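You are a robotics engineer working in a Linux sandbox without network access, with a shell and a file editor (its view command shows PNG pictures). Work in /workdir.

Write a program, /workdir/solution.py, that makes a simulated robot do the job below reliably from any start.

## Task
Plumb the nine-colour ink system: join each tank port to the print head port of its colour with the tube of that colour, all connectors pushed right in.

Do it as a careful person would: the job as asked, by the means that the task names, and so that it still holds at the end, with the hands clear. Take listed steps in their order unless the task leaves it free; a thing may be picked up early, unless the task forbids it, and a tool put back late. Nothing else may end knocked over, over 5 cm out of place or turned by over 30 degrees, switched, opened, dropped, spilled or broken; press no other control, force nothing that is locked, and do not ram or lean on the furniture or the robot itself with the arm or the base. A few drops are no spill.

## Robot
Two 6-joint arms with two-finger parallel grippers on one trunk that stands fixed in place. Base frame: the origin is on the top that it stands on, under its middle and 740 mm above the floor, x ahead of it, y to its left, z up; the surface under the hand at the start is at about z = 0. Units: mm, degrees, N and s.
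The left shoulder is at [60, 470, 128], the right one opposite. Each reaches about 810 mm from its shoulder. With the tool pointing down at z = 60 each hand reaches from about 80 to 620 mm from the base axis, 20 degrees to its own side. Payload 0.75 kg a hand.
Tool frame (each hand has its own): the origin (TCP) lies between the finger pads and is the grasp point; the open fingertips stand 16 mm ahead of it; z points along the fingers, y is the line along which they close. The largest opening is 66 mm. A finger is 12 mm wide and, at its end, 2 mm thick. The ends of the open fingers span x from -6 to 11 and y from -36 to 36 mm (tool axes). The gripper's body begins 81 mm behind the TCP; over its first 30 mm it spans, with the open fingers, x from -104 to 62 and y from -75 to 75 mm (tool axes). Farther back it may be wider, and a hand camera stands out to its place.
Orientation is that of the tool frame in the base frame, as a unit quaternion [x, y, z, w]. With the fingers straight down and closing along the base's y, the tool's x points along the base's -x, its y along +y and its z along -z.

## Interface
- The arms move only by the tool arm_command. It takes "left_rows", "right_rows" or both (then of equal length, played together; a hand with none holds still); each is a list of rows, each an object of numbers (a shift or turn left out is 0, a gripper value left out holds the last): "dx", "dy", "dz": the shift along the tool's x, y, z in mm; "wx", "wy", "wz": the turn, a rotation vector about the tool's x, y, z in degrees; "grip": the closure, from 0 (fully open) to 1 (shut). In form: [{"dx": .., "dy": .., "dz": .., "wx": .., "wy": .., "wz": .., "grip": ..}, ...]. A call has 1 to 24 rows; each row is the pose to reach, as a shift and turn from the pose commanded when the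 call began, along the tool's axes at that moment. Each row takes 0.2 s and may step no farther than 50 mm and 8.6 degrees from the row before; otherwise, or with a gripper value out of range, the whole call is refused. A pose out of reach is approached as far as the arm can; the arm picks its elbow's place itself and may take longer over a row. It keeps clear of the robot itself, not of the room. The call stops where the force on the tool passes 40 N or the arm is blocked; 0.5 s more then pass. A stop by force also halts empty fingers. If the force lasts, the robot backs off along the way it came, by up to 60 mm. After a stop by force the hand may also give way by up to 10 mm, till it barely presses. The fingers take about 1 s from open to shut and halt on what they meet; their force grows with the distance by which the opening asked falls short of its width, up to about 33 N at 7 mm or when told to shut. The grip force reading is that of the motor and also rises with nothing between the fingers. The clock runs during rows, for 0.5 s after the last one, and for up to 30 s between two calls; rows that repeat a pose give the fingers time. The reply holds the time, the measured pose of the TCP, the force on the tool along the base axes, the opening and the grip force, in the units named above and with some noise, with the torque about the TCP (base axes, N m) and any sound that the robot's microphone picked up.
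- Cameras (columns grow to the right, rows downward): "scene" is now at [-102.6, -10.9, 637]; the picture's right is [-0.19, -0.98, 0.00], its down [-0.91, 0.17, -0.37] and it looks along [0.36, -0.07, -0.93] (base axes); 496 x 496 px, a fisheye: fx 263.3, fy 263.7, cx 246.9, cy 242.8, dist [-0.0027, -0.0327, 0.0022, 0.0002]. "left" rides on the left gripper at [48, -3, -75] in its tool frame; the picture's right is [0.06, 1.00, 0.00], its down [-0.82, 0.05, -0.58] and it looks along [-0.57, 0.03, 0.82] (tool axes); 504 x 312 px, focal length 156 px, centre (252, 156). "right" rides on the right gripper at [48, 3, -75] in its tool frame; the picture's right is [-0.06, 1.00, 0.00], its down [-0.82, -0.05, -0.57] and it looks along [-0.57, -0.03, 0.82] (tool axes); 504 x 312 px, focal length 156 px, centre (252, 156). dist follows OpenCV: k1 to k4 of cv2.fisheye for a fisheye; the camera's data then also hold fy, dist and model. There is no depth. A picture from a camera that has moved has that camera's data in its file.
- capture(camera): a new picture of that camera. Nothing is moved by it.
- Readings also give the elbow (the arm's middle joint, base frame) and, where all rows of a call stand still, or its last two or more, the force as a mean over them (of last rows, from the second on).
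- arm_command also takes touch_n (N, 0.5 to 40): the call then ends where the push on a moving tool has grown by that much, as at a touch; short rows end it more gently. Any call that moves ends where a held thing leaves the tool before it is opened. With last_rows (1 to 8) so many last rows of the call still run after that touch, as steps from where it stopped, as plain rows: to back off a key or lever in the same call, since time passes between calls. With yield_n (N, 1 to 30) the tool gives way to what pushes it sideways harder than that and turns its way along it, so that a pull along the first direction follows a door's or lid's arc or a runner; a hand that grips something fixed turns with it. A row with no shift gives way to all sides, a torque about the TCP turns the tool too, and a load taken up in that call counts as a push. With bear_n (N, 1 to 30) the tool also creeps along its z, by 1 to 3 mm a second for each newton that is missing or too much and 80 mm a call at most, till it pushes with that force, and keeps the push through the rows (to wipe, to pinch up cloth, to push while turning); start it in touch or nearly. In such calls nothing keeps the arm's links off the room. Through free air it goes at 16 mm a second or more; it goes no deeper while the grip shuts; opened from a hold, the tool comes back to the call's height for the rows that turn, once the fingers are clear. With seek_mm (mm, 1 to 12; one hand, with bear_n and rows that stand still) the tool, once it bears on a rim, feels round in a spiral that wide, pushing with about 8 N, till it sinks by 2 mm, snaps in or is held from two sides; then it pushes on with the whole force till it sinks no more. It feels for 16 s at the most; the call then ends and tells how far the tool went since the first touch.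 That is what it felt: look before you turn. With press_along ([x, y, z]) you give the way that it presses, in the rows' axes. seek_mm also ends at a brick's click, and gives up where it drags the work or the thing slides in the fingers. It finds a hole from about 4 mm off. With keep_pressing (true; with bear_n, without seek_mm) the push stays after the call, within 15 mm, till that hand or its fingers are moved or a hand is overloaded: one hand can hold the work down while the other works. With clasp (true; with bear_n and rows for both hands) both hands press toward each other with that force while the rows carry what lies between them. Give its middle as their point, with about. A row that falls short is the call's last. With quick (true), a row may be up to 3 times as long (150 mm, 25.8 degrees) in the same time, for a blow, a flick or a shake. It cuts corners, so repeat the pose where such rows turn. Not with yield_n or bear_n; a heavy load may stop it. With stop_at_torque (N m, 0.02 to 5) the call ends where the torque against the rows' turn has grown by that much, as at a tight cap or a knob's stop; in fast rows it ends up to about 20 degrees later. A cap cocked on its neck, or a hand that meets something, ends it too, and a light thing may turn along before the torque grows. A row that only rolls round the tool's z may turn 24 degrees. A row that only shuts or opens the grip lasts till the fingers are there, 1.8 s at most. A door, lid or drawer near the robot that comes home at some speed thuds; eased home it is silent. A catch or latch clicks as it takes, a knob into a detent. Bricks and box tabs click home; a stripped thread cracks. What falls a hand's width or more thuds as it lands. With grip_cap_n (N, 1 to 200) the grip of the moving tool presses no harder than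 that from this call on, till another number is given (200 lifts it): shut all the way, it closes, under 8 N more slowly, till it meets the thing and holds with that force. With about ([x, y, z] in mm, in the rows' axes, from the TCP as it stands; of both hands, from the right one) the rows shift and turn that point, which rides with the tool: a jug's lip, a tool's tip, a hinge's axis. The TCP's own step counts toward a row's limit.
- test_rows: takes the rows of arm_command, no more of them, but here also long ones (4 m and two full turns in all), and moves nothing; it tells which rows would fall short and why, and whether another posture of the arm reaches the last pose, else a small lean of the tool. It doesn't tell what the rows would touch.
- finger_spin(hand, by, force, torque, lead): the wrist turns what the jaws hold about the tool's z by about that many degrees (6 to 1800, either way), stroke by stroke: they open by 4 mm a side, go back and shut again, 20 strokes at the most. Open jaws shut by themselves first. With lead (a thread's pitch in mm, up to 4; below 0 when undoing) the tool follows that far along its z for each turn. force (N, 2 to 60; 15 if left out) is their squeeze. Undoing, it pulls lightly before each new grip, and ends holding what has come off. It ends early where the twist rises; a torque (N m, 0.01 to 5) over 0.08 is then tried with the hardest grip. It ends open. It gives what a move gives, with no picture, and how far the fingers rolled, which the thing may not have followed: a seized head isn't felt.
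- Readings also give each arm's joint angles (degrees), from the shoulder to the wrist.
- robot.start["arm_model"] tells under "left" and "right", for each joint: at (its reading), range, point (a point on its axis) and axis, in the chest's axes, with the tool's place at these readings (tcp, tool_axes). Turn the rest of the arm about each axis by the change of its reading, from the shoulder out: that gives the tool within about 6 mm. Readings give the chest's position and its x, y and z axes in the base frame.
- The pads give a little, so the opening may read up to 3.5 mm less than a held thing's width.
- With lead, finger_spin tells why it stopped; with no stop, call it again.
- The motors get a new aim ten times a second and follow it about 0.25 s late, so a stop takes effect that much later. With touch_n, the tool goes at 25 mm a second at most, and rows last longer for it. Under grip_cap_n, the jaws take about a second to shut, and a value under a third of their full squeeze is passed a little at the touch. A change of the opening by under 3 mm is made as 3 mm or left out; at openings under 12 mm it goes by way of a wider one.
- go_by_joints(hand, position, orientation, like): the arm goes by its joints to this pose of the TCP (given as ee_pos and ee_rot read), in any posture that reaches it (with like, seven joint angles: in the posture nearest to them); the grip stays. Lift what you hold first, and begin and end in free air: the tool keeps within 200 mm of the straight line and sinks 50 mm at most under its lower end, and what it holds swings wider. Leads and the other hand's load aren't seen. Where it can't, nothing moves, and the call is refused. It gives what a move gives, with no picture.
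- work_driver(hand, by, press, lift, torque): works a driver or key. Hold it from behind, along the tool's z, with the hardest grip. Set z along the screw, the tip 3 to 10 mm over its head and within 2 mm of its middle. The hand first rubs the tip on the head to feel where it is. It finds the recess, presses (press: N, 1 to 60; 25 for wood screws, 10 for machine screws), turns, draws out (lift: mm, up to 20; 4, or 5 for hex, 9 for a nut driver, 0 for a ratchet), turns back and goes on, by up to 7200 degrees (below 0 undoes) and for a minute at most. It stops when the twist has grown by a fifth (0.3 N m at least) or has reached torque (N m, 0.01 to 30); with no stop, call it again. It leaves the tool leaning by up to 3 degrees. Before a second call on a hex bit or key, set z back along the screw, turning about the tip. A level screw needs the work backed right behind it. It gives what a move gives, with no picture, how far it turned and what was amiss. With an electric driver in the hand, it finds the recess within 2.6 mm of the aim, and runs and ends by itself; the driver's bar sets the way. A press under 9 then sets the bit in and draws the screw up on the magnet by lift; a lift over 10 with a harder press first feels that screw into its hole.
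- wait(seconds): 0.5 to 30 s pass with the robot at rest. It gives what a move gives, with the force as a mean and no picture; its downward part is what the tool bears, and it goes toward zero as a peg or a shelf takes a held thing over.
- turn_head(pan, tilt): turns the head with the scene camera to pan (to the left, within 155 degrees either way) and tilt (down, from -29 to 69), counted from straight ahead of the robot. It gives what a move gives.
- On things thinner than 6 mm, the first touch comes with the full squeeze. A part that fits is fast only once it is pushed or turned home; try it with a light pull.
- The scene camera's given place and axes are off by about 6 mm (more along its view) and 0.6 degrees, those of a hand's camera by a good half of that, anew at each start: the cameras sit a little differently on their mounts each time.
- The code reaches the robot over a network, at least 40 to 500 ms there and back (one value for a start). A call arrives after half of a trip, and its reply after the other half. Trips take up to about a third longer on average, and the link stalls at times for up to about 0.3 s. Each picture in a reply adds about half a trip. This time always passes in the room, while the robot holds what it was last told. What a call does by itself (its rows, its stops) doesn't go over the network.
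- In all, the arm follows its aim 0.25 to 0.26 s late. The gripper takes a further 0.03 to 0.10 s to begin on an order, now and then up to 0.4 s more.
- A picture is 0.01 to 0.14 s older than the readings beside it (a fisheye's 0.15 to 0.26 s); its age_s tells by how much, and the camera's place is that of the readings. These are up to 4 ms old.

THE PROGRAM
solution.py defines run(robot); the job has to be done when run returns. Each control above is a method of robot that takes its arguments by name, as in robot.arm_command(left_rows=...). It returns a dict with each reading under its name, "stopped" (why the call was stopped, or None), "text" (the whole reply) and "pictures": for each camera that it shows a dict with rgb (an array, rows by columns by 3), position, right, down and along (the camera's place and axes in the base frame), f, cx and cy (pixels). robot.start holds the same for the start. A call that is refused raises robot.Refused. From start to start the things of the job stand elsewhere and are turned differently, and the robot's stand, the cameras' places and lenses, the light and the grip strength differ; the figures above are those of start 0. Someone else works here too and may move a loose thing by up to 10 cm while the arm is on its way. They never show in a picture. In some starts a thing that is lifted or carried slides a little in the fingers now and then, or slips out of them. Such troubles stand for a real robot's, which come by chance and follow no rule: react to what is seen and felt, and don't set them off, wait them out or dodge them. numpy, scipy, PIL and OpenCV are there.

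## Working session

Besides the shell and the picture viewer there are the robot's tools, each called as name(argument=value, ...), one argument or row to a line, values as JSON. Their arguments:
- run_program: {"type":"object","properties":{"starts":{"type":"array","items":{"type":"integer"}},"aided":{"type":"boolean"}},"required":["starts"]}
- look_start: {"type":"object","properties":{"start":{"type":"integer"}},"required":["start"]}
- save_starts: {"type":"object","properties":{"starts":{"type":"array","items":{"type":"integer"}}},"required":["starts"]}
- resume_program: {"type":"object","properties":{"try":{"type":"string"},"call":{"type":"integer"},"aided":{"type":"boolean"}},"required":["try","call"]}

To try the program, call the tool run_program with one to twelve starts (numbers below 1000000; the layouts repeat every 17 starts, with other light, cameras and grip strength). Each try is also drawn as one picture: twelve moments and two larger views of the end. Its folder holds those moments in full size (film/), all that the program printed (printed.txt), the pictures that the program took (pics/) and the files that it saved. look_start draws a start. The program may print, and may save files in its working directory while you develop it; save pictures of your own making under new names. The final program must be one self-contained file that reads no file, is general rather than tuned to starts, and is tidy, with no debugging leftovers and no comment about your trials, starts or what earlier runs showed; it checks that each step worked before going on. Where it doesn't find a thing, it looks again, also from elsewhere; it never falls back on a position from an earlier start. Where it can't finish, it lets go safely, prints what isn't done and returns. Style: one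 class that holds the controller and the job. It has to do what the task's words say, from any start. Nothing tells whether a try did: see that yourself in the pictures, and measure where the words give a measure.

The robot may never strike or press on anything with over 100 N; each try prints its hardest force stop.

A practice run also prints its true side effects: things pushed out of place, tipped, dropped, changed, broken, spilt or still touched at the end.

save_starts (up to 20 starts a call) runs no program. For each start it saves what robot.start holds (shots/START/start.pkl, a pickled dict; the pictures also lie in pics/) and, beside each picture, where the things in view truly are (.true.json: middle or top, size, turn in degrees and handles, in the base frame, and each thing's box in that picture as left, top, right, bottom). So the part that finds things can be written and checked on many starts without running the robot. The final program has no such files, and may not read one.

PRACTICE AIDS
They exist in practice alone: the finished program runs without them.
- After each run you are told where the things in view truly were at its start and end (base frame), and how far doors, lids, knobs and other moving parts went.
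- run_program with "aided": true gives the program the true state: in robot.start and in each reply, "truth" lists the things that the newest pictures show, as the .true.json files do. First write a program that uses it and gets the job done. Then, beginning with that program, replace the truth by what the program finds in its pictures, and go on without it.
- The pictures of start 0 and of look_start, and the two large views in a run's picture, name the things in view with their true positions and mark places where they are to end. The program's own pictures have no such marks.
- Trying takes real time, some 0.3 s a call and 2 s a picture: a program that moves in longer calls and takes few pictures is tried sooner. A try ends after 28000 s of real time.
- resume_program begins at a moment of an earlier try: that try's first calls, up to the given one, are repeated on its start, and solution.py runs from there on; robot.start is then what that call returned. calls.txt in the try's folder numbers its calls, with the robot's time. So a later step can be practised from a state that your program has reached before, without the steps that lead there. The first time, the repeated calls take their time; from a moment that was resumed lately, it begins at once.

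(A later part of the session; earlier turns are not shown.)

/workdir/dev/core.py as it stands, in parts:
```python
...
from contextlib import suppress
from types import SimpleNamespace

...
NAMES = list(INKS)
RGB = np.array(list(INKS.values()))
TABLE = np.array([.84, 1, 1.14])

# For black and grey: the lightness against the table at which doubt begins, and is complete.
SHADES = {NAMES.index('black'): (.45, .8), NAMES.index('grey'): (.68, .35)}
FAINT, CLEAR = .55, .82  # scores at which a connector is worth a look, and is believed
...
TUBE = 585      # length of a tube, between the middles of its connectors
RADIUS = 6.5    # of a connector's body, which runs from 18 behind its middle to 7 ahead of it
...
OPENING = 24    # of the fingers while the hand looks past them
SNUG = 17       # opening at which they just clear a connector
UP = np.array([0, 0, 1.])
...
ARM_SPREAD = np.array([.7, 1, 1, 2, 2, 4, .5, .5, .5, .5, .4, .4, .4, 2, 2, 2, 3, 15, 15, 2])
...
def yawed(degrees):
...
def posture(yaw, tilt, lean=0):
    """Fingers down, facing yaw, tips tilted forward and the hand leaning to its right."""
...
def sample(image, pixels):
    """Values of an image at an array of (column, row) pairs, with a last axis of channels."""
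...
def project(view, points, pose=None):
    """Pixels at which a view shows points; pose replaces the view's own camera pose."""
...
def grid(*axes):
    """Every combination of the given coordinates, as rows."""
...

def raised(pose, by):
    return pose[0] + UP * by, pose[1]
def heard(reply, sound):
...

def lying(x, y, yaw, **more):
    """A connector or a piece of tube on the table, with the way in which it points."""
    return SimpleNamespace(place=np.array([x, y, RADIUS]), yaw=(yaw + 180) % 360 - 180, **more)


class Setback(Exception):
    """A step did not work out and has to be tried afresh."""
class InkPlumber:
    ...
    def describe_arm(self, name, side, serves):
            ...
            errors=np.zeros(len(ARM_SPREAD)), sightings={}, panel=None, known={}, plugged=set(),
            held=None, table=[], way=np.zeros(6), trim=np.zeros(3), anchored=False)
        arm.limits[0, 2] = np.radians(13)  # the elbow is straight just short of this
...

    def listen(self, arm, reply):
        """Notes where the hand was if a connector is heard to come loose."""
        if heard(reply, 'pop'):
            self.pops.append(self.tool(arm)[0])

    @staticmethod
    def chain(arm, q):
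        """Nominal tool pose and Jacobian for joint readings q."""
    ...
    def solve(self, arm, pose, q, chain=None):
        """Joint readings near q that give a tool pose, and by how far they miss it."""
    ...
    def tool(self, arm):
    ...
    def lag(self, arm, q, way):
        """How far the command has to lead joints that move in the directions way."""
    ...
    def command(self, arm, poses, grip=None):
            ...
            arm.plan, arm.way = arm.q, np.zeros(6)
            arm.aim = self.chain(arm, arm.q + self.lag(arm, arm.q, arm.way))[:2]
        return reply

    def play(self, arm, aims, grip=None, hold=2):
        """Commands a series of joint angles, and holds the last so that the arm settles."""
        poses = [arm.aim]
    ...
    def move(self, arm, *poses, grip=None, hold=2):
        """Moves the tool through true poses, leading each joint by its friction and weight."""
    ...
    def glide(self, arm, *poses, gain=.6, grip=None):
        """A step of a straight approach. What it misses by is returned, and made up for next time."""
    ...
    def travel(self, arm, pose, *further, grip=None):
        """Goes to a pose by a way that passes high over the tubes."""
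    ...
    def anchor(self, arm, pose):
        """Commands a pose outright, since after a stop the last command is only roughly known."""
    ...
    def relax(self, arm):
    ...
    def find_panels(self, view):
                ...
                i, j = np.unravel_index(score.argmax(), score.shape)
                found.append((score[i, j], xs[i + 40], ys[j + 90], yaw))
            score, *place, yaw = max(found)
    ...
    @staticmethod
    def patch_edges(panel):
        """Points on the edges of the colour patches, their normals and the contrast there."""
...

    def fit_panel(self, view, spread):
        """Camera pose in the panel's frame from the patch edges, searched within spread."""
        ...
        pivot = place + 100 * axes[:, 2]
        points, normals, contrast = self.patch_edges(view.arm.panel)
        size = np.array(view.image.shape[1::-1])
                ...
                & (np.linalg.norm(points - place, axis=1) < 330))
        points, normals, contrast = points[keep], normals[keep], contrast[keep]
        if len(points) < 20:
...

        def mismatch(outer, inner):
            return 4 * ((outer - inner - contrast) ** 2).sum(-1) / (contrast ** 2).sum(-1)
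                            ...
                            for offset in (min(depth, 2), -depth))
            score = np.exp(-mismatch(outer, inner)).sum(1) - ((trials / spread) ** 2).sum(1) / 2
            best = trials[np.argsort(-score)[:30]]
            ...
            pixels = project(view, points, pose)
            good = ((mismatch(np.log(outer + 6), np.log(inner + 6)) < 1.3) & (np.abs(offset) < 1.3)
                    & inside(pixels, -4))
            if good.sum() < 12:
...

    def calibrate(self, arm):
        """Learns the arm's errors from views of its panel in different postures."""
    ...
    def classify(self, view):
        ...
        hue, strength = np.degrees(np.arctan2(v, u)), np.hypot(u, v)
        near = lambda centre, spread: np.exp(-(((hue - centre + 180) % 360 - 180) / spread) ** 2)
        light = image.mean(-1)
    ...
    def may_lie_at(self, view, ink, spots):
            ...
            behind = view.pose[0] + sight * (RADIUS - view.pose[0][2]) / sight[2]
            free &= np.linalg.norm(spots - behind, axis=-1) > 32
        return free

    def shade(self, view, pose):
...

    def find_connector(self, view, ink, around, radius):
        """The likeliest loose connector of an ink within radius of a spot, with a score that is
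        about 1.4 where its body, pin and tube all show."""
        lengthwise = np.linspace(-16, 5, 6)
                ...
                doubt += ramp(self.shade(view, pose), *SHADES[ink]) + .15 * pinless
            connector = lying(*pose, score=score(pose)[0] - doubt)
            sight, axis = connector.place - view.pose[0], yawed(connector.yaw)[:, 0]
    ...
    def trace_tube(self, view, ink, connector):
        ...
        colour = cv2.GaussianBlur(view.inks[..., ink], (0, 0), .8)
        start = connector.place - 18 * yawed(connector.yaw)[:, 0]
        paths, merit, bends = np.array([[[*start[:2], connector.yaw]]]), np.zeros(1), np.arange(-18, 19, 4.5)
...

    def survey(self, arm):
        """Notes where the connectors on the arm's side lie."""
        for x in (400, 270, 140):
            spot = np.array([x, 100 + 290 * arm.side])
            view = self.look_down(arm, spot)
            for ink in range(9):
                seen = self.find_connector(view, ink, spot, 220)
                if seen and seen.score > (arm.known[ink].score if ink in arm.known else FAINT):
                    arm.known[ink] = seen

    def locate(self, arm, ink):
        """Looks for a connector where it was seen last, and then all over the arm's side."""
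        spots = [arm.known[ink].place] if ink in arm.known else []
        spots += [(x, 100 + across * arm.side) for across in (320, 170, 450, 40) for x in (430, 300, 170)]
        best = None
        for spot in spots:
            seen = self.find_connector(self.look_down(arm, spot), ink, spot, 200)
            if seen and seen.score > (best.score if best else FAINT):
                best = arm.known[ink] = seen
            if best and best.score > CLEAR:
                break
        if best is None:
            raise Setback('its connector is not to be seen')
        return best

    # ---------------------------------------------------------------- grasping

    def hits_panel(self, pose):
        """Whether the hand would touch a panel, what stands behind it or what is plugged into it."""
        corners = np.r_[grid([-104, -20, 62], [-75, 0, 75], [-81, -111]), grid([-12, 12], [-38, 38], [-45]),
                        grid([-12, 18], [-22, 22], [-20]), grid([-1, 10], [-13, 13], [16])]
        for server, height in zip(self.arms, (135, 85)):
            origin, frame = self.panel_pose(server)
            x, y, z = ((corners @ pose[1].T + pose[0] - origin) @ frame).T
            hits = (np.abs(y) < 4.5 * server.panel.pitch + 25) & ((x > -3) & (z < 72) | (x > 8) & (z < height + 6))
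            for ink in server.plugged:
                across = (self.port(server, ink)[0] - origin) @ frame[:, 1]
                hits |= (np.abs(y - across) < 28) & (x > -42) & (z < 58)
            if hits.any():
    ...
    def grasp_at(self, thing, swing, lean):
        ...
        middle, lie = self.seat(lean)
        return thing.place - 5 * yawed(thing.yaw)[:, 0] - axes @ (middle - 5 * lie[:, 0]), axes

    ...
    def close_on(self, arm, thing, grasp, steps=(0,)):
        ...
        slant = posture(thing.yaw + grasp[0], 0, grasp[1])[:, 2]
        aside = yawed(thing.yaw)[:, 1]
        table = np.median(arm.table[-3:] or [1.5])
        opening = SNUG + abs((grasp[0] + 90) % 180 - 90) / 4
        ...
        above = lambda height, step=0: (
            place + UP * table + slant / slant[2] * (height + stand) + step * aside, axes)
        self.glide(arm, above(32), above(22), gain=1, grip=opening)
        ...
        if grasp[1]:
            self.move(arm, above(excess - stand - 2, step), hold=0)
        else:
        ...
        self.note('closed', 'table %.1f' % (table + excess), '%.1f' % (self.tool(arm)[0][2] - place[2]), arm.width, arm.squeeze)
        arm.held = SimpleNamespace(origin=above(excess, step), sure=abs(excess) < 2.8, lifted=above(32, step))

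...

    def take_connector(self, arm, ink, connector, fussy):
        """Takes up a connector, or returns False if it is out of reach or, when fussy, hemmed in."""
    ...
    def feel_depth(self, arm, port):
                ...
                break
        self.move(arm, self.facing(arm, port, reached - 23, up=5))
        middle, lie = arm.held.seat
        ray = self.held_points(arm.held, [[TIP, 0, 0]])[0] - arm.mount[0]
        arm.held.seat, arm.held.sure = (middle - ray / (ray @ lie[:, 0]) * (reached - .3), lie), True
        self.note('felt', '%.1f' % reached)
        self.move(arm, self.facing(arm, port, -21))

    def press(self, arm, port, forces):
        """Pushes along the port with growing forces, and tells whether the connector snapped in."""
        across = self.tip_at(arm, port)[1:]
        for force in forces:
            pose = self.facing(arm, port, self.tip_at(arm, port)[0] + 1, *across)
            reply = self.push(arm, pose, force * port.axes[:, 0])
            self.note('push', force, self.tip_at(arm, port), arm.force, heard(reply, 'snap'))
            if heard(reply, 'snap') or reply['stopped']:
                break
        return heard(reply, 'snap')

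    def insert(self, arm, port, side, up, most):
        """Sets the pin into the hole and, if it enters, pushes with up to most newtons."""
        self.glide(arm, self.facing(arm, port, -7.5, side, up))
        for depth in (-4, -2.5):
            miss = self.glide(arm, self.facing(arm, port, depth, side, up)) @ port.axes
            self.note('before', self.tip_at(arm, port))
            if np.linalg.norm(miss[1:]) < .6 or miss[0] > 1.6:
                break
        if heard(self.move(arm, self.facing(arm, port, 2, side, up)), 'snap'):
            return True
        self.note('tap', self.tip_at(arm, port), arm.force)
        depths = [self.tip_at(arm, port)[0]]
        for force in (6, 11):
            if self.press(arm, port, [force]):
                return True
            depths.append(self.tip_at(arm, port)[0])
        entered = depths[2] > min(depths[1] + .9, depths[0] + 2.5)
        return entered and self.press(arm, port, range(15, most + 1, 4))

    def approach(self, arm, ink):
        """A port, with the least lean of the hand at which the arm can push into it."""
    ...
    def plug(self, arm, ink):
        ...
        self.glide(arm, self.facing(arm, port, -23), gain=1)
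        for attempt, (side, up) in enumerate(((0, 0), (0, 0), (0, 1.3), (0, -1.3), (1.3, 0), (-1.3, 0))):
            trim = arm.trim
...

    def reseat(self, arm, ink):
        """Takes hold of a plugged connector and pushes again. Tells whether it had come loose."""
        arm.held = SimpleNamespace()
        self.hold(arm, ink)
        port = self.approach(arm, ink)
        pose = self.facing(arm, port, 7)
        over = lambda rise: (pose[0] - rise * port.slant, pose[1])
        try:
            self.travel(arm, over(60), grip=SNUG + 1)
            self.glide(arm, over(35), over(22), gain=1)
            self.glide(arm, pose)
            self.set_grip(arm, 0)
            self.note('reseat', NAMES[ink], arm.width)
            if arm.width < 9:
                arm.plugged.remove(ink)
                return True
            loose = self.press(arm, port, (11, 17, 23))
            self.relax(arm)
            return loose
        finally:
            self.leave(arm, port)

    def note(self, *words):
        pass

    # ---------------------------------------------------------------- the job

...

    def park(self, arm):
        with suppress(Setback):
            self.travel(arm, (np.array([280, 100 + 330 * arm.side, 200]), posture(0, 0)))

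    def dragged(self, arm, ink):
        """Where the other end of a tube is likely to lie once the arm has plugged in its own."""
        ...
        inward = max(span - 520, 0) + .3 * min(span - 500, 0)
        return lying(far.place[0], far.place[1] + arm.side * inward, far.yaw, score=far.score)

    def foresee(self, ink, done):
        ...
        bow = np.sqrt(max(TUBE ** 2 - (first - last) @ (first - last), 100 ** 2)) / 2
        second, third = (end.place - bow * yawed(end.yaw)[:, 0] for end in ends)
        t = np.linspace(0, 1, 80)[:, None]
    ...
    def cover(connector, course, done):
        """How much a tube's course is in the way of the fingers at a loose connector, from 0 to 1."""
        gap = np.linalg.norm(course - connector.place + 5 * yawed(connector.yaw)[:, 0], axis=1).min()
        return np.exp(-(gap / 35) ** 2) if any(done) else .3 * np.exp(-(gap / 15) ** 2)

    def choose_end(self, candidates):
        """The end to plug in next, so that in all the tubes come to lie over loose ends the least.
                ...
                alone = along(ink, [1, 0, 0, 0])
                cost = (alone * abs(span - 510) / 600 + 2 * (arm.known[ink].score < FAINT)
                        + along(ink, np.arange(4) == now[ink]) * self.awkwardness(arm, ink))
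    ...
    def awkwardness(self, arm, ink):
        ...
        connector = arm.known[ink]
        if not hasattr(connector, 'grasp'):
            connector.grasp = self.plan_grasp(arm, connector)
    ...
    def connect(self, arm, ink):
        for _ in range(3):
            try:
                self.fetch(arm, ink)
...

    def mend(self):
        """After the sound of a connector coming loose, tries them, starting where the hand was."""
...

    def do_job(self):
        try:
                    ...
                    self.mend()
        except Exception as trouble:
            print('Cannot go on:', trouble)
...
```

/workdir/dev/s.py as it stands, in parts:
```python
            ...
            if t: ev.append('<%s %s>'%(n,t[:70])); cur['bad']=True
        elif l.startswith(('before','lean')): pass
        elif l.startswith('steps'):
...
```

```bash
cd /workdir/dev; cat > ed.py <<'EOF'
def sub(f,a,b,n=1):
    p='/workdir/dev/src/'+f; s=open(p).read(); assert s.count(a)>=1,(f,a); assert n==0 or s.count(a)==n,(f,a,s.count(a)); open(p,'w').write(s.replace(a,b))
def between(f,a,b,new):
    p='/workdir/dev/src/'+f; s=open(p).read(); i=s.index(a); j=s.index(b,i) if b else len(s); open(p,'w').write(s[:i]+new+s[j:])
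EOF
python3 - <<'EOF'
from ed import *
sub('00_head.py',"TABLE = np.array([.84, 1, 1.14])\n","TABLE = np.array([.84, 1, 1.14])\nCONTRAST = np.log(1.05 / (RGB + .05))  # of a white panel against the colour patch round a port\n")
sub('00_head.py','''def raised(pose, by):''','''def mismatch(step, contrast):
    """How unlike a patch's contrast a step in the logarithm of the colour is."""
    return 4 * ((step - contrast) ** 2).sum(-1) / (contrast ** 2).sum(-1)


def raised(pose, by):''')
sub('00_head.py','''def lying(x, y, yaw, **more):
    """A connector or a piece of tube on the table, with the way in which it points."""
    return SimpleNamespace(place=np.array([x, y, RADIUS]), yaw=(yaw + 180) % 360 - 180, **more)
''','''def wrapped(degrees):
    return (degrees + 180) % 360 - 180


def lying(x, y, yaw):
    """A connector or a piece of tube on the table, with the way in which it points."""
    return SimpleNamespace(place=np.array([x, y, RADIUS]), yaw=wrapped(yaw), score=0, awkwardness=None,
                           ahead=yawed(yaw)[:, 0], aside=yawed(yaw)[:, 1])
''')
sub('10_kin.py',"held=None, table=[],","held=None, snapped=False, overview=None, table=[],\n           ")
between('10_kin.py','    def listen','    @staticmethod','''    def listen(self, arm, reply):
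        """Notes if a connector is heard to snap in, and where the hand was if one comes loose."""
        arm.snapped |= heard(reply, 'snap')
        if heard(reply, 'pop'):
            self.pops.append(self.tool(arm)[0])

''')
sub('20_move.py','''            arm.aim = self.chain(arm, arm.q + self.lag(arm, arm.q, arm.way))[:2]
''','''            arm.aim = self.chain(arm, arm.q + self.lag(arm, arm.q, arm.way))[:2]
            if arm.held and 'left the tool' in reply['text']:
                arm.held = None
                raise Setback('it slipped out of the fingers')
''')
between('30_panel.py','    def patch_edges','    def fit_panel','''    def patch_edges(panel, slots):
        """For places in a panel's row: points on the edges of the colour patch, and their normals."""
        points = np.r_[grid([0], [-13, 13], np.linspace(30, 61, 6)),
                       grid([0], np.linspace(-9.5, 9.5, 4), [27, 64.2])]
        normals = np.r_[grid([0], [-1, 1], [0] * 6), grid([0], [0] * 4, [-1, 1])]
        points = points + np.outer(4 - slots, [0, panel.pitch, 0])[:, None]
        return np.float32(np.broadcast_arrays(points, normals))

    @staticmethod
    def in_picture(view, points, pose, margin):
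        """Whether points lie before the camera and at most margin pixels outside its picture."""
        half = np.array(view.image.shape[1::-1]) / 2
        inside = (np.abs(project(view, points, pose) - half) < half + margin).all(-1)
        return inside & ((points - pose[0]) @ pose[1][:, 2] > 30)

''')
between('30_panel.py','        points, normals, contrast = self.patch_edges','        points, normals, contrast = points[keep]','''        points, normals = self.patch_edges(view.arm.panel, np.arange(9)).reshape(2, -1, 3)
        contrast = np.repeat(CONTRAST[view.arm.panel.order], len(points) // 9, 0).astype(np.float32)
        keep = self.in_picture(view, points, start, 40) & (np.linalg.norm(points - place, axis=1) < 330)
''')
between('30_panel.py','        def mismatch','        logs =','')
sub('30_panel.py','np.exp(-mismatch(outer, inner)).sum(1)','np.exp(-mismatch(outer - inner, contrast)).sum(1)')
sub('30_panel.py','''            good = ((mismatch(np.log(outer + 6), np.log(inner + 6)) < 1.3) & (np.abs(offset) < 1.3)
                    & inside(pixels, -4))''','''            good = ((mismatch(np.log((outer + 6) / (inner + 6)), contrast) < 1.3) & (np.abs(offset) < 1.3)
                    & self.in_picture(view, points, pose, -4))''')
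between('30_panel.py','    def calibrate',None,'''    def confirm_row(self, arm, views):
        """Reads the ports' colours afresh from close by, also for a row that lies one port farther
        to either side. Takes the best reading, and tells whether it is the one that was assumed."""
        panel, fits, weights = arm.panel, 0, 1
        points, normals = self.patch_edges(panel, np.arange(-1, 10))
        for view in views:
            pose = self.camera_at_panel(arm, view.q)
            logs = np.log(cv2.GaussianBlur(view.image, (0, 0), .7) + 6)
            outer, inner = (project(view, points + offset * normals, pose) for offset in (2, -2.5))
            weight = self.in_picture(view, points, pose, -4) * ((outer - inner) ** 2).sum(-1)
            step = sample(logs, outer) - sample(logs, inner)
            fits += (np.exp(-mismatch(step[:, :, None], CONTRAST) / 2) * weight[..., None]).sum(1)
            weights += weight.sum(1, keepdims=True)
        readings = []
        for shift in (-1, 0, 1):
            row = (fits / weights)[1 - shift:10 - shift]
            slots, inks = linear_sum_assignment(-row)
            readings.append((row[slots, inks].sum(), shift, inks.tolist()))
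        self.note('row', [(round(float(r[0]), 2), ''.join(map(str, r[2]))) for r in readings])
        _, shift, order = max(readings)
        confirmed, panel.order = shift == 0 and order == panel.order, order
        panel.guess[:2] += shift * panel.pitch * self.panel_pose(arm)[1][:2, 1]
        return confirmed

    def calibrate(self, arm):
        """Learns the arm's errors from views of its panel in different postures."""
        side, end = arm.side, 4 * arm.panel.pitch
        self.anchor(arm, (self.tool(arm)[0], posture(0, 0)))
        arm.neutral = arm.q
        for _ in range(3):
            views, arm.errors, arm.sightings = [], np.zeros(len(ARM_SPREAD)), {}
            arm.mount = arm.given_mount
            for back, across, height, yaw, tilt, lean in (
                    (170, -40, 130, 0, 22, 0), (110, -70, 90, 0, 20, 0), (90, 0, 80, 0, 20, 20),
                    (100, -20, 80, -35, 20, 10), (90, -30, 80, 40, 20, 0), (110, -50, 75, 80, 20, 10),
                    (65, -end, 65, 0, 22, 0), (65, end, 65, 0, 22, 20), (130, 40, 110, 0, 5, 10)):
                origin, frame = self.panel_pose(arm)
                self.move(arm, (origin + frame @ [-back, -side * across, height],
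                                frame @ posture(side * yaw, tilt, -side * lean)), grip=66)
                views.append(self.look(arm))
                spread, tries = ((3, 1.5), 1) if arm.sightings else ((10, 3.5), 4)
                self.sight_panel(views[-1], len(views), spread, tries)
                if len(views) == 6 and len(arm.sightings) < 4:
                    raise Setback('the panel is not where it seemed')
            if self.confirm_row(arm, views):
                self.fit_fingertips(arm, views)
                self.sight_panel(views[-1], len(views), (3, 1.5))
                return
        raise Setback('the colours of the ports cannot be read')

''')
sub('40_find.py',"np.exp(-(((hue - centre + 180) % 360 - 180) / spread) ** 2)","np.exp(-(wrapped(hue - centre) / spread) ** 2)")
sub('40_find.py',"            free &= np.linalg.norm(spots - behind, axis=-1) > 32\n","            free &= np.linalg.norm(spots - behind, axis=-1) > 32\n            free &= np.linalg.norm(spots - place, axis=-1) < TUBE + 30\n")
sub('40_find.py','def find_connector(self, view, ink, around, radius):','def find_connector(self, view, ink, around, radius, yaw=None):')
sub('40_find.py','about 1.4 where its body, pin and tube all show."""','about 1.4 where its body, pin and tube all show. It is expected to point to yaw, if given."""')
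between('40_find.py','            connector = lying(*pose, score','            found.append','''            if yaw is not None and abs(wrapped(pose[2] - yaw)) > 40:
                doubt += .45
            connector = lying(*pose)
            connector.score, sight = score(pose)[0] - doubt, connector.place - view.pose[0]
            overhang = max(0, connector.ahead @ sight / -sight[2])  # its top hides the table ahead
            connector.place -= 4.2 * overhang * connector.ahead
''')
sub('40_find.py','connector.place - 18 * yawed(connector.yaw)[:, 0]','connector.place - 18 * connector.ahead')
between('40_find.py','    def survey',None,'''    def survey(self, arm):
        """Notes where the connectors on the arm's side lie, or are most likely to."""
        arm.known = {ink: lying(300, 100 + 290 * arm.side, 90 * arm.side) for ink in range(9)}
        for x in (400, 270, 140):
            spot = np.array([x, 100 + 290 * arm.side])
            view = self.look_down(arm, spot)
            for ink in range(9):
                seen = self.find_connector(view, ink, spot, 220)
                if seen and seen.score > max(FAINT, arm.known[ink].score):
                    arm.known[ink] = seen
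        for ink in range(9):
            if arm.known[ink].score < CLEAR:
                with suppress(Setback):
                    self.locate(arm, ink)

    def crossing(self, view, connector):
        """How clearly something shows on both sides of a connector, as a tube across it does."""
        things = np.maximum(view.taken, view.inks[..., :2].max(-1))
        flanks = grid(np.arange(-36, 23, 2), [-17, -15, -13, -11, 11, 13, 15, 17])
        seen = self.on_table(view, things, [*connector.place[:2], connector.yaw], flanks)
        return seen.reshape(-1, 2, 4).max(0).mean(1).min()

    def locate(self, arm, ink):
        """Looks for a connector where it was seen last, and then all over the arm's side."""
        spots = [(x, 100 + across * arm.side) for across in (320, 170, 450, 40) for x in (430, 300, 170)]
        best = None
        for spot in [arm.known[ink].place] + spots:
            view = self.look_down(arm, spot)
            seen = self.find_connector(view, ink, spot, 200)
            if seen and seen.score > (best.score if best else FAINT):
                best = arm.known[ink] = seen
                best.covered = self.crossing(view, best) + self.overhead(ink, best) / 2 > .6
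            if best and best.score > CLEAR:
                break
        if best is None:
            raise Setback('its connector is not to be seen')
        return best
''')
f='50_grasp.py'
sub(f,"thing.place - 5 * yawed(thing.yaw)[:, 0] - axes","thing.place - 5 * thing.ahead - axes")
sub(f,"        aside = yawed(thing.yaw)[:, 1]\n","")
sub(f,"+ step * aside, axes)","+ step * thing.aside, axes)")
sub(f,"above(excess - stand - 2, step), hold=0)","above(min(-below, excess - 2) - stand, step), hold=0)")
sub(f,"arm.held = SimpleNamespace(origin=above(excess, step), sure=abs(excess) < 2.8, lifted=above(32, step))","arm.held = SimpleNamespace(ink=None, sure=abs(excess) < 2.8, lifted=above(32, step))")
between(f,'    def take_connector',None,'''    def hover(self, arm, ink, connector):
        """Takes a close look from the pose above a connector. Returns the view, and the connector
        if it shows well enough."""
        for _ in range(2):
            grasp = self.plan_grasp(arm, connector)
            if grasp is None:
                break
            self.travel(arm, raised(self.grasp_at(connector, *grasp), 40), grip=OPENING)
            view, before = self.classify(self.look(arm)), connector
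            connector = self.find_connector(view, ink, before.place, 30, before.yaw)
            if connector is None or connector.score < max(FAINT, 2 * CLEAR - before.score):
                break
            if abs(wrapped(connector.yaw - before.yaw)) < 40:
                return view, connector
        return None, None

    def take_connector(self, arm, ink, connector, fussy):
        """Takes up a connector, or returns False if it is out of reach or, when fussy, hemmed in."""
        if fussy and connector.covered:
            self.note('covered')
            return False
        view, connector = self.hover(arm, ink, connector)
        grasp = connector and self.plan_grasp(arm, connector)
        if grasp is None:
            return False
        shifted = lambda step: lying(*(connector.place + step * connector.aside)[:2], connector.yaw)
        steps = [(crowd, step) for crowd, step in self.sidesteps(view, connector, grasp[1])
                 if not self.hits_panel(self.grasp_at(shifted(step), *grasp))]
        self.note('steps', np.array(steps[:2]).ravel())
        if fussy and steps[0][0] > 3:
            return False
        self.close_on(arm, connector, grasp, [step for _, step in steps[:2]])
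        if not (10 < arm.width < 14 and arm.squeeze > 12):
            raise Setback('the fingers missed its connector')
        self.hold(arm, ink, grasp[1])
        self.move(arm, arm.held.lifted, raised(arm.held.lifted, 45))
        self.check_hold(arm)
        return True

    def slack(self, arm, ink, thing):
        """How much of a tube is to spare between a thing and the tube's other end, if that is fixed."""
        other = self.other(arm)
        return TUBE - np.linalg.norm(thing.place - self.port(other, ink)[0]) * (ink in other.plugged)

    def free_spots(self, arm, ink):
        """Places at which a connector can be laid down and taken straight, bare and near ones first."""
        view = arm.overview
        poses = grid(np.arange(240., 401, 20), 100 + arm.side * np.arange(80, 401, 20), [70 * arm.side])
        room = grid(np.arange(-40, 25, 4), np.arange(-28, 29, 4))
        spots = [lying(*pose) for pose in poses]
        cost = (15 * self.on_table(view, view.taken, poses, room, 3).mean((1, 2))
                + [self.overhead(ink, spot) for spot in spots] + (poses[:, 0] < 270) / 2
                + np.linalg.norm(poses[:, :2] - arm.known[ink].place[:2], axis=1) / 150)
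        return (spots[i] for i in cost.argsort()
                if self.slack(arm, ink, spots[i]) > 50 and self.can_grasp(arm, spots[i], [0, 0]))

    def plan_shift(self, arm, ink, connector):
        """Where and how to take a connector's tube, and where to lay that piece and the connector."""
        spots = list(islice(self.free_spots(arm, ink), 20))
        view = self.look_down(arm, connector.place - 50 * connector.ahead)
        path, shows = self.trace_tube(view, ink, connector)
        lengths = 26 + 8 * np.arange(len(path))
        flanks = grid(np.arange(-14, 5, 3), [-12, -9, -6, 6, 9, 12])
        cost = lengths / 100 + 8 * self.on_table(view, view.taken, path, flanks, 3).mean((1, 2)) - shows
        for i in cost.argsort():
            piece = lying(*path[i])
            for grasp in ([0, 0], [180, 0], [0, -15 * arm.side]):
                if lengths[i] < 40 or shows[i] < .35 or not self.can_grasp(arm, piece, grasp):
                    continue
                roll = lambda thing: self.solve(arm, self.grasp_at(thing, *grasp), arm.neutral)[0][5]
                for spot in spots:
                    goal = lying(*(spot.place - lengths[i] * spot.ahead)[:2], spot.yaw)
                    if (self.slack(arm, ink, goal) > lengths[i] + 45 and abs(roll(goal) - roll(piece)) < 2.6
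                            and self.can_grasp(arm, goal, grasp)):
                        self.note('shift', lengths[i], path[i], grasp, '%.1f' % cost[i], spot.place[:2])
                        return piece, grasp, goal, spot
        return None

    def lay_down(self, arm, goal, grasp):
        """Lowers what the hand holds backwards onto the table, so that it comes to lie straight."""
        place, axes = raised(self.grasp_at(goal, *grasp), np.median(arm.table[-3:] or [1.5]))
        self.travel(arm, (place + 40 * goal.ahead + 60 * UP, axes), (place + 3 * UP, axes))

    def shift_by_tube(self, arm, ink, connector):
        """Carries a connector by its tube to a bare spot where the hand can get at it."""
        plan = self.plan_shift(arm, ink, connector)
        if plan is None:
            return
        piece, grasp, goal, spot = plan
        self.travel(arm, raised(self.grasp_at(piece, *grasp), 40), grip=OPENING)
        view = self.classify(self.look(arm))
        colour = cv2.GaussianBlur(view.inks[..., ink], (0, 0), 2)
        poses = grid(np.arange(-14, 14.1, .5), np.arange(-15, 16, 3))
        poses = np.c_[piece.place[:2] + np.outer(poses[:, 0], piece.aside[:2]), piece.yaw + poses[:, 1]]
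        shows = self.on_table(view, colour, poses, grid(np.arange(-20, 12, 3), [0]), 3).mean((1, 2))
        self.note('tube', poses[shows.argmax()], '%.2f' % shows.max())
        if shows.max() < .3:
            raise Setback('its tube is not where it was')
        self.close_on(arm, lying(*poses[shows.argmax()]), grasp)
        if not 1.5 < arm.width < 7:
            raise Setback('the fingers missed its tube')
        self.lay_down(arm, goal, grasp)
        arm.known[ink] = spot
        self.let_go(arm)

    def fetch(self, arm, ink):
        """Takes up the arm's end of a tube, after laying it better if need be."""
        passed_over, fussy = None, True
        for _ in range(7):
            connector = self.locate(arm, ink)
            if passed_over and np.linalg.norm(connector.place - passed_over.place) < 15:
                self.shift_by_tube(arm, ink, connector)
                passed_over, fussy = None, False
            elif self.take_connector(arm, ink, connector, fussy):
                return
            else:
                passed_over = connector
        raise Setback('the hand cannot get at its connector')

    def let_go(self, arm):
        """Lays a connector that the hand carries on a bare spot, opens, and lifts the empty hand."""
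        held, arm.held = arm.held, None
        if held and held.ink is not None and arm.width > 1.5:
            with suppress(Setback):
                spot = next(self.free_spots(arm, held.ink), arm.known[held.ink])
                self.lay_down(arm, spot, self.plan_grasp(arm, spot) or [0, 0])
                arm.known[held.ink] = spot
        with suppress(Setback):
            self.set_grip(arm, SNUG + 1)
            pose = self.tool(arm)
            self.move(arm, raised(pose, max(0, 95 - pose[0][2])))
''')
sub('00_head.py','from types import','from itertools import islice\nfrom types import')
f='60_plug.py'
sub(f,'''        self.move(arm, self.facing(arm, port, reached - 23, up=5))
''','''        self.move(arm, self.facing(arm, port, reached - 23, up=5))
        if abs(reached) > 5.5:
            self.note('felt', '%.1f' % reached)
            raise Setback('its connector sits badly in the fingers')
''')
between(f,'    def press','    def approach','''    def press(self, arm, port, forces):
        """Pushes along the port with growing forces, till the connector snaps in."""
        across = self.tip_at(arm, port)[1:]
        for force in forces:
            if arm.snapped:
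                break
            pose = self.facing(arm, port, self.tip_at(arm, port)[0] + 1, *across)
            reply = self.push(arm, pose, force * port.axes[:, 0])
            self.note('push', force, self.tip_at(arm, port), arm.force, arm.snapped)
            if reply['stopped'] or self.tip_at(arm, port)[0] > 14:
                break

    def insert(self, arm, port, side, up, most):
        """Sets the pin into the hole and, if it enters, pushes with up to most newtons."""
        self.glide(arm, self.facing(arm, port, -7.5, side, up))
        for depth in (-4, -2.5):
            miss = self.glide(arm, self.facing(arm, port, depth, side, up)) @ port.axes
            self.note('before', self.tip_at(arm, port))
            if np.linalg.norm(miss[1:]) < .6 or miss[0] > 1.6:
                break
        self.move(arm, self.facing(arm, port, 2, side, up))
        self.note('tap', self.tip_at(arm, port), arm.force)
        depths = [self.tip_at(arm, port)[0]]
        for force in (6, 11):
            self.press(arm, port, [force])
            depths.append(self.tip_at(arm, port)[0])
        if min(depths[1] + .9, depths[0] + 2.5) < depths[2] < 14:
            self.press(arm, port, range(15, most + 1, 4))
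        self.relax(arm)

''')
between(f,'        for attempt, (side, up) in','    def reseat','''        aside = 1.3 * yawed(self.random.uniform(0, 360))[:2, 0]
        arm.snapped = False
        for attempt, offset in enumerate((0, 0, 1, -1)):
            trim = arm.trim
            self.take_aim(arm, port)
            if not arm.held.sure or attempt == 0 and (np.abs(arm.held.change) > [5, 2, 2, 4, 4]).any():
                self.feel_depth(arm, port)
                self.take_aim(arm, port)
            slid = arm.held.change[0] + (arm.held.seat[0] - self.seat()[0]) @ arm.held.seat[1][:, 0]
            if slid < -6 or (np.abs(arm.held.change) > [9, 4, 3, 10, 9]).any():
                raise Setback('its connector sits badly in the fingers')
            self.insert(arm, port, *(offset * aside), 31 if attempt else 23)
            if arm.snapped:
                arm.plugged.add(ink)
                self.leave(arm, port)
                return
            arm.trim, arm.held.sure = trim, attempt > 0
            self.move(arm, self.facing(arm, port, -23))
        raise Setback('its pin does not go into the port')

''')
between(f,'    def reseat','    def note','''    def reseat(self, arm, ink):
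        """Takes hold of whatever is in a port and pushes it. Tells whether the port was found empty,
        or its connector loose."""
        arm.held, arm.snapped = SimpleNamespace(), False
        self.hold(arm, ink)
        port = self.approach(arm, ink)
        pose = self.facing(arm, port, 7)
        over = lambda rise: (pose[0] - rise * port.slant, pose[1])
        try:
            self.travel(arm, over(60), grip=SNUG + 1)
            self.glide(arm, over(35), over(22), gain=1)
            self.glide(arm, pose)
            self.set_grip(arm, 0)
            self.note('reseat', NAMES[ink], arm.width)
            if arm.width < 9:
                arm.plugged.discard(ink)
                return True
            self.press(arm, port, (11, 17, 23))
            self.relax(arm)
            if arm.snapped:
                arm.plugged.add(ink)
            return arm.snapped
        finally:
            self.leave(arm, port)

''')
f='70_job.py'
between(f,'    def park','    def dragged','''    def park(self, arm):
        with suppress(Setback):
            self.travel(arm, (np.array([320, 100 + 330 * arm.side, 200]), posture(0, 0)))

''')
sub(f,"far.yaw, score=far.score)","far.yaw)")
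sub(f,"end.place - bow * yawed(end.yaw)[:, 0] for","end.place - bow * end.ahead for")
sub(f,"+ 5 * yawed(connector.yaw)[:, 0], axis=1)","+ 5 * connector.ahead, axis=1)")
sub(f,'''    def choose_end''','''    def overhead(self, ink, connector):
        """How much the other tubes that are plugged in are likely to be in the way at a connector."""
        stages = {tube: [tube in arm.plugged for arm in self.arms] for tube in range(9) if tube != ink}
        return max((self.cover(connector, self.foresee(tube, done)[1], done)
                    for tube, done in stages.items() if any(done)), default=0)

    def choose_end''')
sub(f,"(alone * abs(span - 510) / 600 + 2 * (arm.known[ink].score < FAINT)","(alone * abs(span - 510) / 600")
between(f,"        if not hasattr(connector, 'grasp')",'    def mend','''        if connector.awkwardness is None:
            grasp = self.plan_grasp(arm, connector)
            connector.awkwardness = .6 if grasp is None else (np.abs(grasp).sum() / 80) ** 2
        return connector.awkwardness

    def connect(self, arm, ink):
        """Plugs in the arm's end of a tube, and takes it up afresh if that goes wrong."""
        other = self.other(arm)
        for _ in range(3):
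            try:
                arm.overview = self.look_down(arm, (320, 100 + 330 * arm.side))
                self.fetch(arm, ink)
                self.plug(arm, ink)
                other.known[ink] = self.dragged(arm, ink)
                break
            except Setback as setback:
                self.note('SETBACK', setback)
                self.troubles[arm.name, ink] = str(setback)
                self.let_go(arm)
                if ink in arm.plugged or self.pops:
                    break
        self.park(arm)

''')
between(f,"            for _ in range(3):\n                for arm, ink in self.order_of_work","        except Exception","            self.plug_all()\n")
sub(f,"    def do_job",'''    def plug_all(self):
        """Works through the ends. One that fails waits for the others, and has four turns in all."""
        turns = np.zeros((2, 9), int)
        while True:
            ends = [(side, ink) for side, arm in enumerate(self.arms) for ink in range(9)
                    if ink not in arm.plugged and turns[side, ink] < 4]
            if not ends:
                return
            fewest = min(turns[end] // 2 for end in ends)
            side, ink = self.choose_end([end for end in ends if turns[end] // 2 == fewest])
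            turns[side, ink] += 1
            self.connect(self.arms[side], ink)
            self.mend()

    def do_job''')
EOF
python3 build.py; python3 -m pyflakes core.py; sed -n '/def plug_all/,/def do_job/p' core.py
```

```text
    def plug_all(self):
        """Works through the ends. One that fails waits for the others, and has four turns in all."""
        turns = np.zeros((2, 9), int)
        while True:
            ends = [(side, ink) for side, arm in enumerate(self.arms) for ink in range(9)
                    if ink not in arm.plugged and turns[side, ink] < 4]
            if not ends:
                return
            fewest = min(turns[end] // 2 for end in ends)
            side, ink = self.choose_end([end for end in ends if turns[end] // 2 == fewest])
            turns[side, ink] += 1
            self.connect(self.arms[side], ink)
            self.mend()
    def do_job(self):
python3.13: No module named pyflakes
```

```bash
cd /workdir/dev; python3 - <<'EOF'
from ed import *
f='60_plug.py'
sub(f,"self.tip_at(arm, port)[0] > 14:","self.tip_at(arm, port)[0] > 15:")
sub(f,"< depths[2] < 14:","< depths[2] < 15:")
sub(f,'''                arm.plugged.add(ink)
                self.leave(arm, port)
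''','''                arm.plugged.add(ink)
                self.note('plugged')
                self.leave(arm, port)
''')
sub(f,'''            if arm.width < 9:
                arm.plugged.discard(ink)
                return True
''','''            if arm.width < 9:
                if ink in arm.plugged:
                    arm.plugged.remove(ink)
                    arm.known[ink] = lying(*(port.place - 60 * port.axes[:, 0])[:2], arm.panel.guess[2])
                return True
''')
sub(f,'''            if arm.snapped:
                arm.plugged.add(ink)
            return arm.snapped
''','''            arm.plugged.add(ink)
            return arm.snapped
''')
sub('70_job.py','''                    break
        self.park(arm)

    def mend''','''                    break
        else:
            with suppress(Setback):
                self.reseat(arm, ink)  # it may have stayed in the port when it slipped
        self.park(arm)

    def mend''')
s=open('s.py').read()
s=s.replace("        elif l.startswith(('before','lean')): pass","        elif l.startswith('plugged'): cur['ok']=True; cur.setdefault('snap',(0,0))\n        elif l.startswith(('before','lean','plan')): pass")
open('s.py','w').write(s)
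EOF
python3 build.py; cat > t29.py <<'EOF'
from t24 import *
for run in rundirs('023_start[97]'):
    V=[v for v in views(run) if v.by=='calibrate']; d=state(run); d.note=print
    for arm in d.arms:
        W=[v for v in V if v.arm.name==arm.name]
        for v in W: v.arm=arm
        f=d.fit_panel(W[2],np.repeat((3,1.5),3).astype(float)); print(f.support,f.change)
        print(d.confirm_row(arm,W),arm.panel)
EOF
python3 t29.py; python3 build.py full.py
```

```text
92 [-0.   0.4  0.5 -0.1  0.5 -0.2]
row [(4.58, '123456780'), (4.93, '012345678'), (4.81, '801234567')]
True namespace(pitch=38, guess=array([488., 350.,   0.]), score=np.float64(21.76270292012502), order=[0, 1, 2, 3, 4, 5, 6, 7, 8])
111 [ 0.  -0.   0.4  0.   0.4  0.1]
row [(5.22, '032648571'), (5.51, '103264857'), (5.21, '710326485')]
True namespace(pitch=30, guess=array([488., -22.,   0.]), score=np.float64(20.320192232719954), order=[1, 0, 3, 2, 6, 4, 8, 5, 7])
112 [ 0.2  0.2  0.2  0.   0.1 -0.1]
row [(5.11, '123456780'), (5.52, '012345678'), (5.34, '801234567')]
True namespace(pitch=38, guess=array([504., 304.,   0.]), score=np.float64(22.03185432121549), order=[0, 1, 2, 3, 4, 5, 6, 7, 8])
103 [ 0.  -0.   0.1  0.1  0.1  0. ]
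row [(4.89, '326485710'), (5.12, '032648571'), (5.21, '103264857')]
False namespace(pitch=30, guess=array([502.3, -84. ,   0. ]), score=np.float64(20.471791892284678), order=[1, 0, 3, 2, 6, 4, 8, 5, 7])
```

run_program(
  starts=[9,15,7,0],
)

```text
start 9: the program ran to its end; ended at 1053 s after 699 calls; force stops 1, the hardest at 40 N; side effects: none; picture: runs/024_start9/film.png
truly, at the start (base frame, mm): yellow ink tube middle [173.0, 125.0, 3.0]; yellow tube connector middle [182.0, 418.0, 6.0], turned -2.0 degrees; yellow tube connector middle [164.0, -168.0, 6.0], turned 1.0 degrees; blue ink tube middle [204.0, 189.0, 3.0]; blue tube connector middle [229.0, 481.0, 6.0], turned -6.0 degrees; blue tube connector middle [209.0, -101.0, 6.0], turned 13.0 degrees; orange ink tube middle [267.0, 97.0, 3.0]; orange tube connector middle [266.0, 390.0, 6.0], turned 0.0 degrees; orange tube connector middle [268.0, -196.0, 6.0], turned 0.0 degrees; black ink tube middle [345.0, 197.0, 3.0]; black tube connector middle [394.0, 486.0, 6.0], turned -10.0 degrees; black tube connector middle [296.0, -92.0, 6.0], turned -8.0 degrees; pink ink tube middle [317.0, 110.0, 3.0]; pink tube connector middle [317.0, 403.0, 6.0], turned 0.0 degrees; pink tube connector middle [315.0, -183.0, 6.0], turned -1.0 degrees; green ink tube middle [356.0, 161.0, 3.0]
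truly, at the end (base frame, mm): yellow ink tube middle [353.0, 76.0, 18.0]; yellow tube connector middle [487.0, 219.0, 40.0], turned -89.0 degrees; blue ink tube middle [380.0, 161.0, 24.0]; blue tube connector middle [488.0, 371.0, 40.0], turned -89.0 degrees; orange ink tube middle [371.0, -5.0, 18.0]; orange tube connector middle [488.0, 181.0, 40.0], turned -88.0 degrees; orange tube connector middle [488.0, -200.0, 40.0], turned 91.0 degrees; black ink tube middle [395.0, 209.0, 15.0]; black tube connector middle [488.0, 10.0, 40.0], turned 95.0 degrees; pink ink tube middle [390.0, 62.0, 18.0]; pink tube connector middle [488.0, 257.0, 40.0], turned -89.0 degrees; green ink tube middle [391.0, 62.0, 18.0]; green tube connector middle [488.0, 143.0, 40.0], turned -90.0 degrees; grey ink tube middle [386.0, 197.0, 20.0]; grey tube connector middle [488.0, 409.0, 40.0], turned -90.0 degrees; grey tube connector middle [488.0, 40.0, 40.0], turned 90.0 degrees
All nine tubes are plugged in at both ends.

start 15: the program ran to its end; ended at 1114 s after 686 calls; force stops 0; side effects: none; picture: runs/024_start15/film.png
truly, at the start (base frame, mm): yellow ink tube middle [227.0, 12.0, 3.0]; yellow tube connector middle [234.0, 304.0, 6.0], turned -12.0 degrees; yellow tube connector middle [244.0, -280.0, 6.0], turned 4.0 degrees; blue ink tube middle [191.0, 139.0, 3.0]; blue tube connector middle [192.0, 432.0, 6.0], turned 1.0 degrees; blue tube connector middle [188.0, -154.0, 6.0], turned 0.0 degrees; orange ink tube middle [171.0, 205.0, 3.0]; orange tube connector middle [211.0, 493.0, 6.0], turned -3.0 degrees; orange tube connector middle [158.0, -85.0, 6.0], turned -4.0 degrees; black ink tube middle [280.0, 149.0, 3.0]; black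 tube connector middle [260.0, 441.0, 6.0], turned 4.0 degrees; black tube connector middle [316.0, -141.0, 7.0], turned 9.0 degrees; pink ink tube middle [303.0, 66.0, 3.0]; pink tube connector middle [321.0, 358.0, 6.0], turned -4.0 degrees; pink tube connector middle [284.0, -227.0, 6.0], turned -4.0 degrees; green ink tube middle [359.0, 158.0, 3.0]
truly, at the end (base frame, mm): yellow ink tube middle [354.0, 66.0, 16.0]; yellow tube connector middle [488.0, 219.0, 40.0], turned -88.0 degrees; blue ink tube middle [382.0, 155.0, 24.0]; blue tube connector middle [488.0, 371.0, 40.0], turned -89.0 degrees; orange ink tube middle [369.0, -6.0, 18.0]; orange tube connector middle [488.0, 181.0, 40.0], turned -90.0 degrees; black ink tube middle [403.0, 203.0, 23.0]; black tube connector middle [488.0, 447.0, 40.0], turned -89.0 degrees; pink ink tube middle [392.0, 52.0, 16.0]; pink tube connector middle [488.0, 257.0, 40.0], turned -90.0 degrees; green ink tube middle [382.0, 59.0, 18.0]; green tube connector middle [488.0, 143.0, 40.0], turned -90.0 degrees; grey ink tube middle [393.0, 205.0, 15.0]; grey tube connector middle [488.0, 40.0, 40.0], turned 88.0 degrees; red ink tube middle [399.0, 118.0, 14.0]; red tube connector middle [488.0, 295.0, 40.0], turned -90.0 degrees
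All nine tubes are plugged in at both ends.

start 7: the program did not end by itself; ended at 858 s after 677 calls; force stops 0; side effects: none; picture: runs/024_start7/film.png
truly, at the start (base frame, mm): yellow ink tube middle [260.0, 81.0, 3.0]; yellow tube connector middle [215.0, 371.0, 7.0], turned -172.0 degrees; yellow tube connector middle [316.0, -206.0, 7.0], turned 10.0 degrees; blue ink tube middle [188.0, 205.0, 3.0]; blue tube connector middle [214.0, 496.0, 7.0], turned -1.0 degrees; blue tube connector middle [157.0, -87.0, 6.0], turned -6.0 degrees; orange ink tube middle [228.0, 262.0, 3.0]; orange tube connector middle [279.0, 550.0, 6.0], turned -8.0 degrees; orange tube connector middle [175.0, -27.0, 6.0], turned -10.0 degrees; black ink tube middle [265.0, 202.0, 4.0]; black tube connector middle [197.0, 480.0, 7.0], turned 22.0 degrees; black tube connector middle [252.0, -86.0, 7.0], turned -26.0 degrees; pink ink tube middle [321.0, 167.0, 3.0]; pink tube connector middle [316.0, 460.0, 6.0], turned 1.0 degrees; pink tube connector middle [327.0, -126.0, 6.0], turned 1.0 degrees; green ink tube middle [406.0, 93.0, 3.0]
truly, at the end (base frame, mm): yellow ink tube middle [354.0, 116.0, 15.0]; yellow tube connector middle [488.0, 269.0, 39.0], turned 84.0 degrees; blue ink tube middle [381.0, 207.0, 20.0]; blue tube connector middle [487.0, 421.0, 40.0], turned -90.0 degrees; orange ink tube middle [369.0, 44.0, 19.0]; orange tube connector middle [487.0, 231.0, 40.0], turned -89.0 degrees; black ink tube middle [388.0, 274.0, 19.0]; black tube connector middle [488.0, 60.0, 40.0], turned -72.0 degrees; pink ink tube middle [384.0, 98.0, 18.0]; pink tube connector middle [488.0, 307.0, 40.0], turned -90.0 degrees; green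 ink tube middle [376.0, 74.0, 14.0]; green tube connector middle [487.0, 193.0, 40.0], turned -90.0 degrees; grey ink tube middle [383.0, 246.0, 15.0]; grey tube connector middle [487.0, 89.0, 40.0], turned -87.0 degrees; red ink tube middle [388.0, 159.0, 14.0]; red tube connector middle [488.0, 345.0, 40.0], turned -89.0 degrees
All nine tubes are plugged in at both ends.

start 0: the program ran to its end; ended at 938 s after 561 calls; force stops 0; side effects: none; picture: runs/024_start0/film.png
truly, at the start (base frame, mm): yellow ink tube middle [183.0, 65.0, 3.0]; yellow tube connector middle [150.0, 356.0, 6.0], turned 6.0 degrees; yellow tube connector middle [215.0, -226.0, 6.0], turned 6.0 degrees; blue ink tube middle [237.0, 171.0, 3.0]; blue tube connector middle [241.0, 464.0, 6.0], turned -1.0 degrees; blue tube connector middle [233.0, -122.0, 6.0], turned -1.0 degrees; orange ink tube middle [278.0, 75.0, 3.0]; orange tube connector middle [276.0, 368.0, 6.0], turned 0.0 degrees; orange tube connector middle [279.0, -218.0, 6.0], turned 0.0 degrees; black ink tube middle [310.0, 134.0, 3.0]; black tube connector middle [366.0, 418.0, 6.0], turned -22.0 degrees; black tube connector middle [300.0, -158.0, 6.0], turned 0.0 degrees; pink ink tube middle [306.0, 186.0, 3.0]; pink tube connector middle [283.0, 478.0, 6.0], turned 5.0 degrees; pink tube connector middle [318.0, -107.0, 6.0], turned 2.0 degrees; green ink tube middle [357.0, 117.0, 3.0]
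truly, at the end (base frame, mm): yellow ink tube middle [353.0, 73.0, 16.0]; yellow tube connector middle [488.0, 219.0, 40.0], turned -86.0 degrees; blue ink tube middle [381.0, 161.0, 23.0]; blue tube connector middle [488.0, 371.0, 40.0], turned -91.0 degrees; orange ink tube middle [371.0, -6.0, 17.0]; orange tube connector middle [488.0, 181.0, 40.0], turned -89.0 degrees; orange tube connector middle [488.0, -200.0, 40.0], turned 92.0 degrees; black ink tube middle [393.0, 223.0, 20.0]; pink ink tube middle [395.0, 61.0, 22.0]; pink tube connector middle [488.0, 257.0, 40.0], turned -91.0 degrees; green ink tube middle [379.0, 53.0, 14.0]; green tube connector middle [488.0, 143.0, 40.0], turned -90.0 degrees; grey ink tube middle [391.0, 186.0, 15.0]; grey tube connector middle [488.0, 409.0, 40.0], turned -89.0 degrees; grey tube connector middle [487.0, 40.0, 40.0], turned 83.0 degrees; red ink tube middle [381.0, 104.0, 15.0]
All nine tubes are plugged in at both ends.
```

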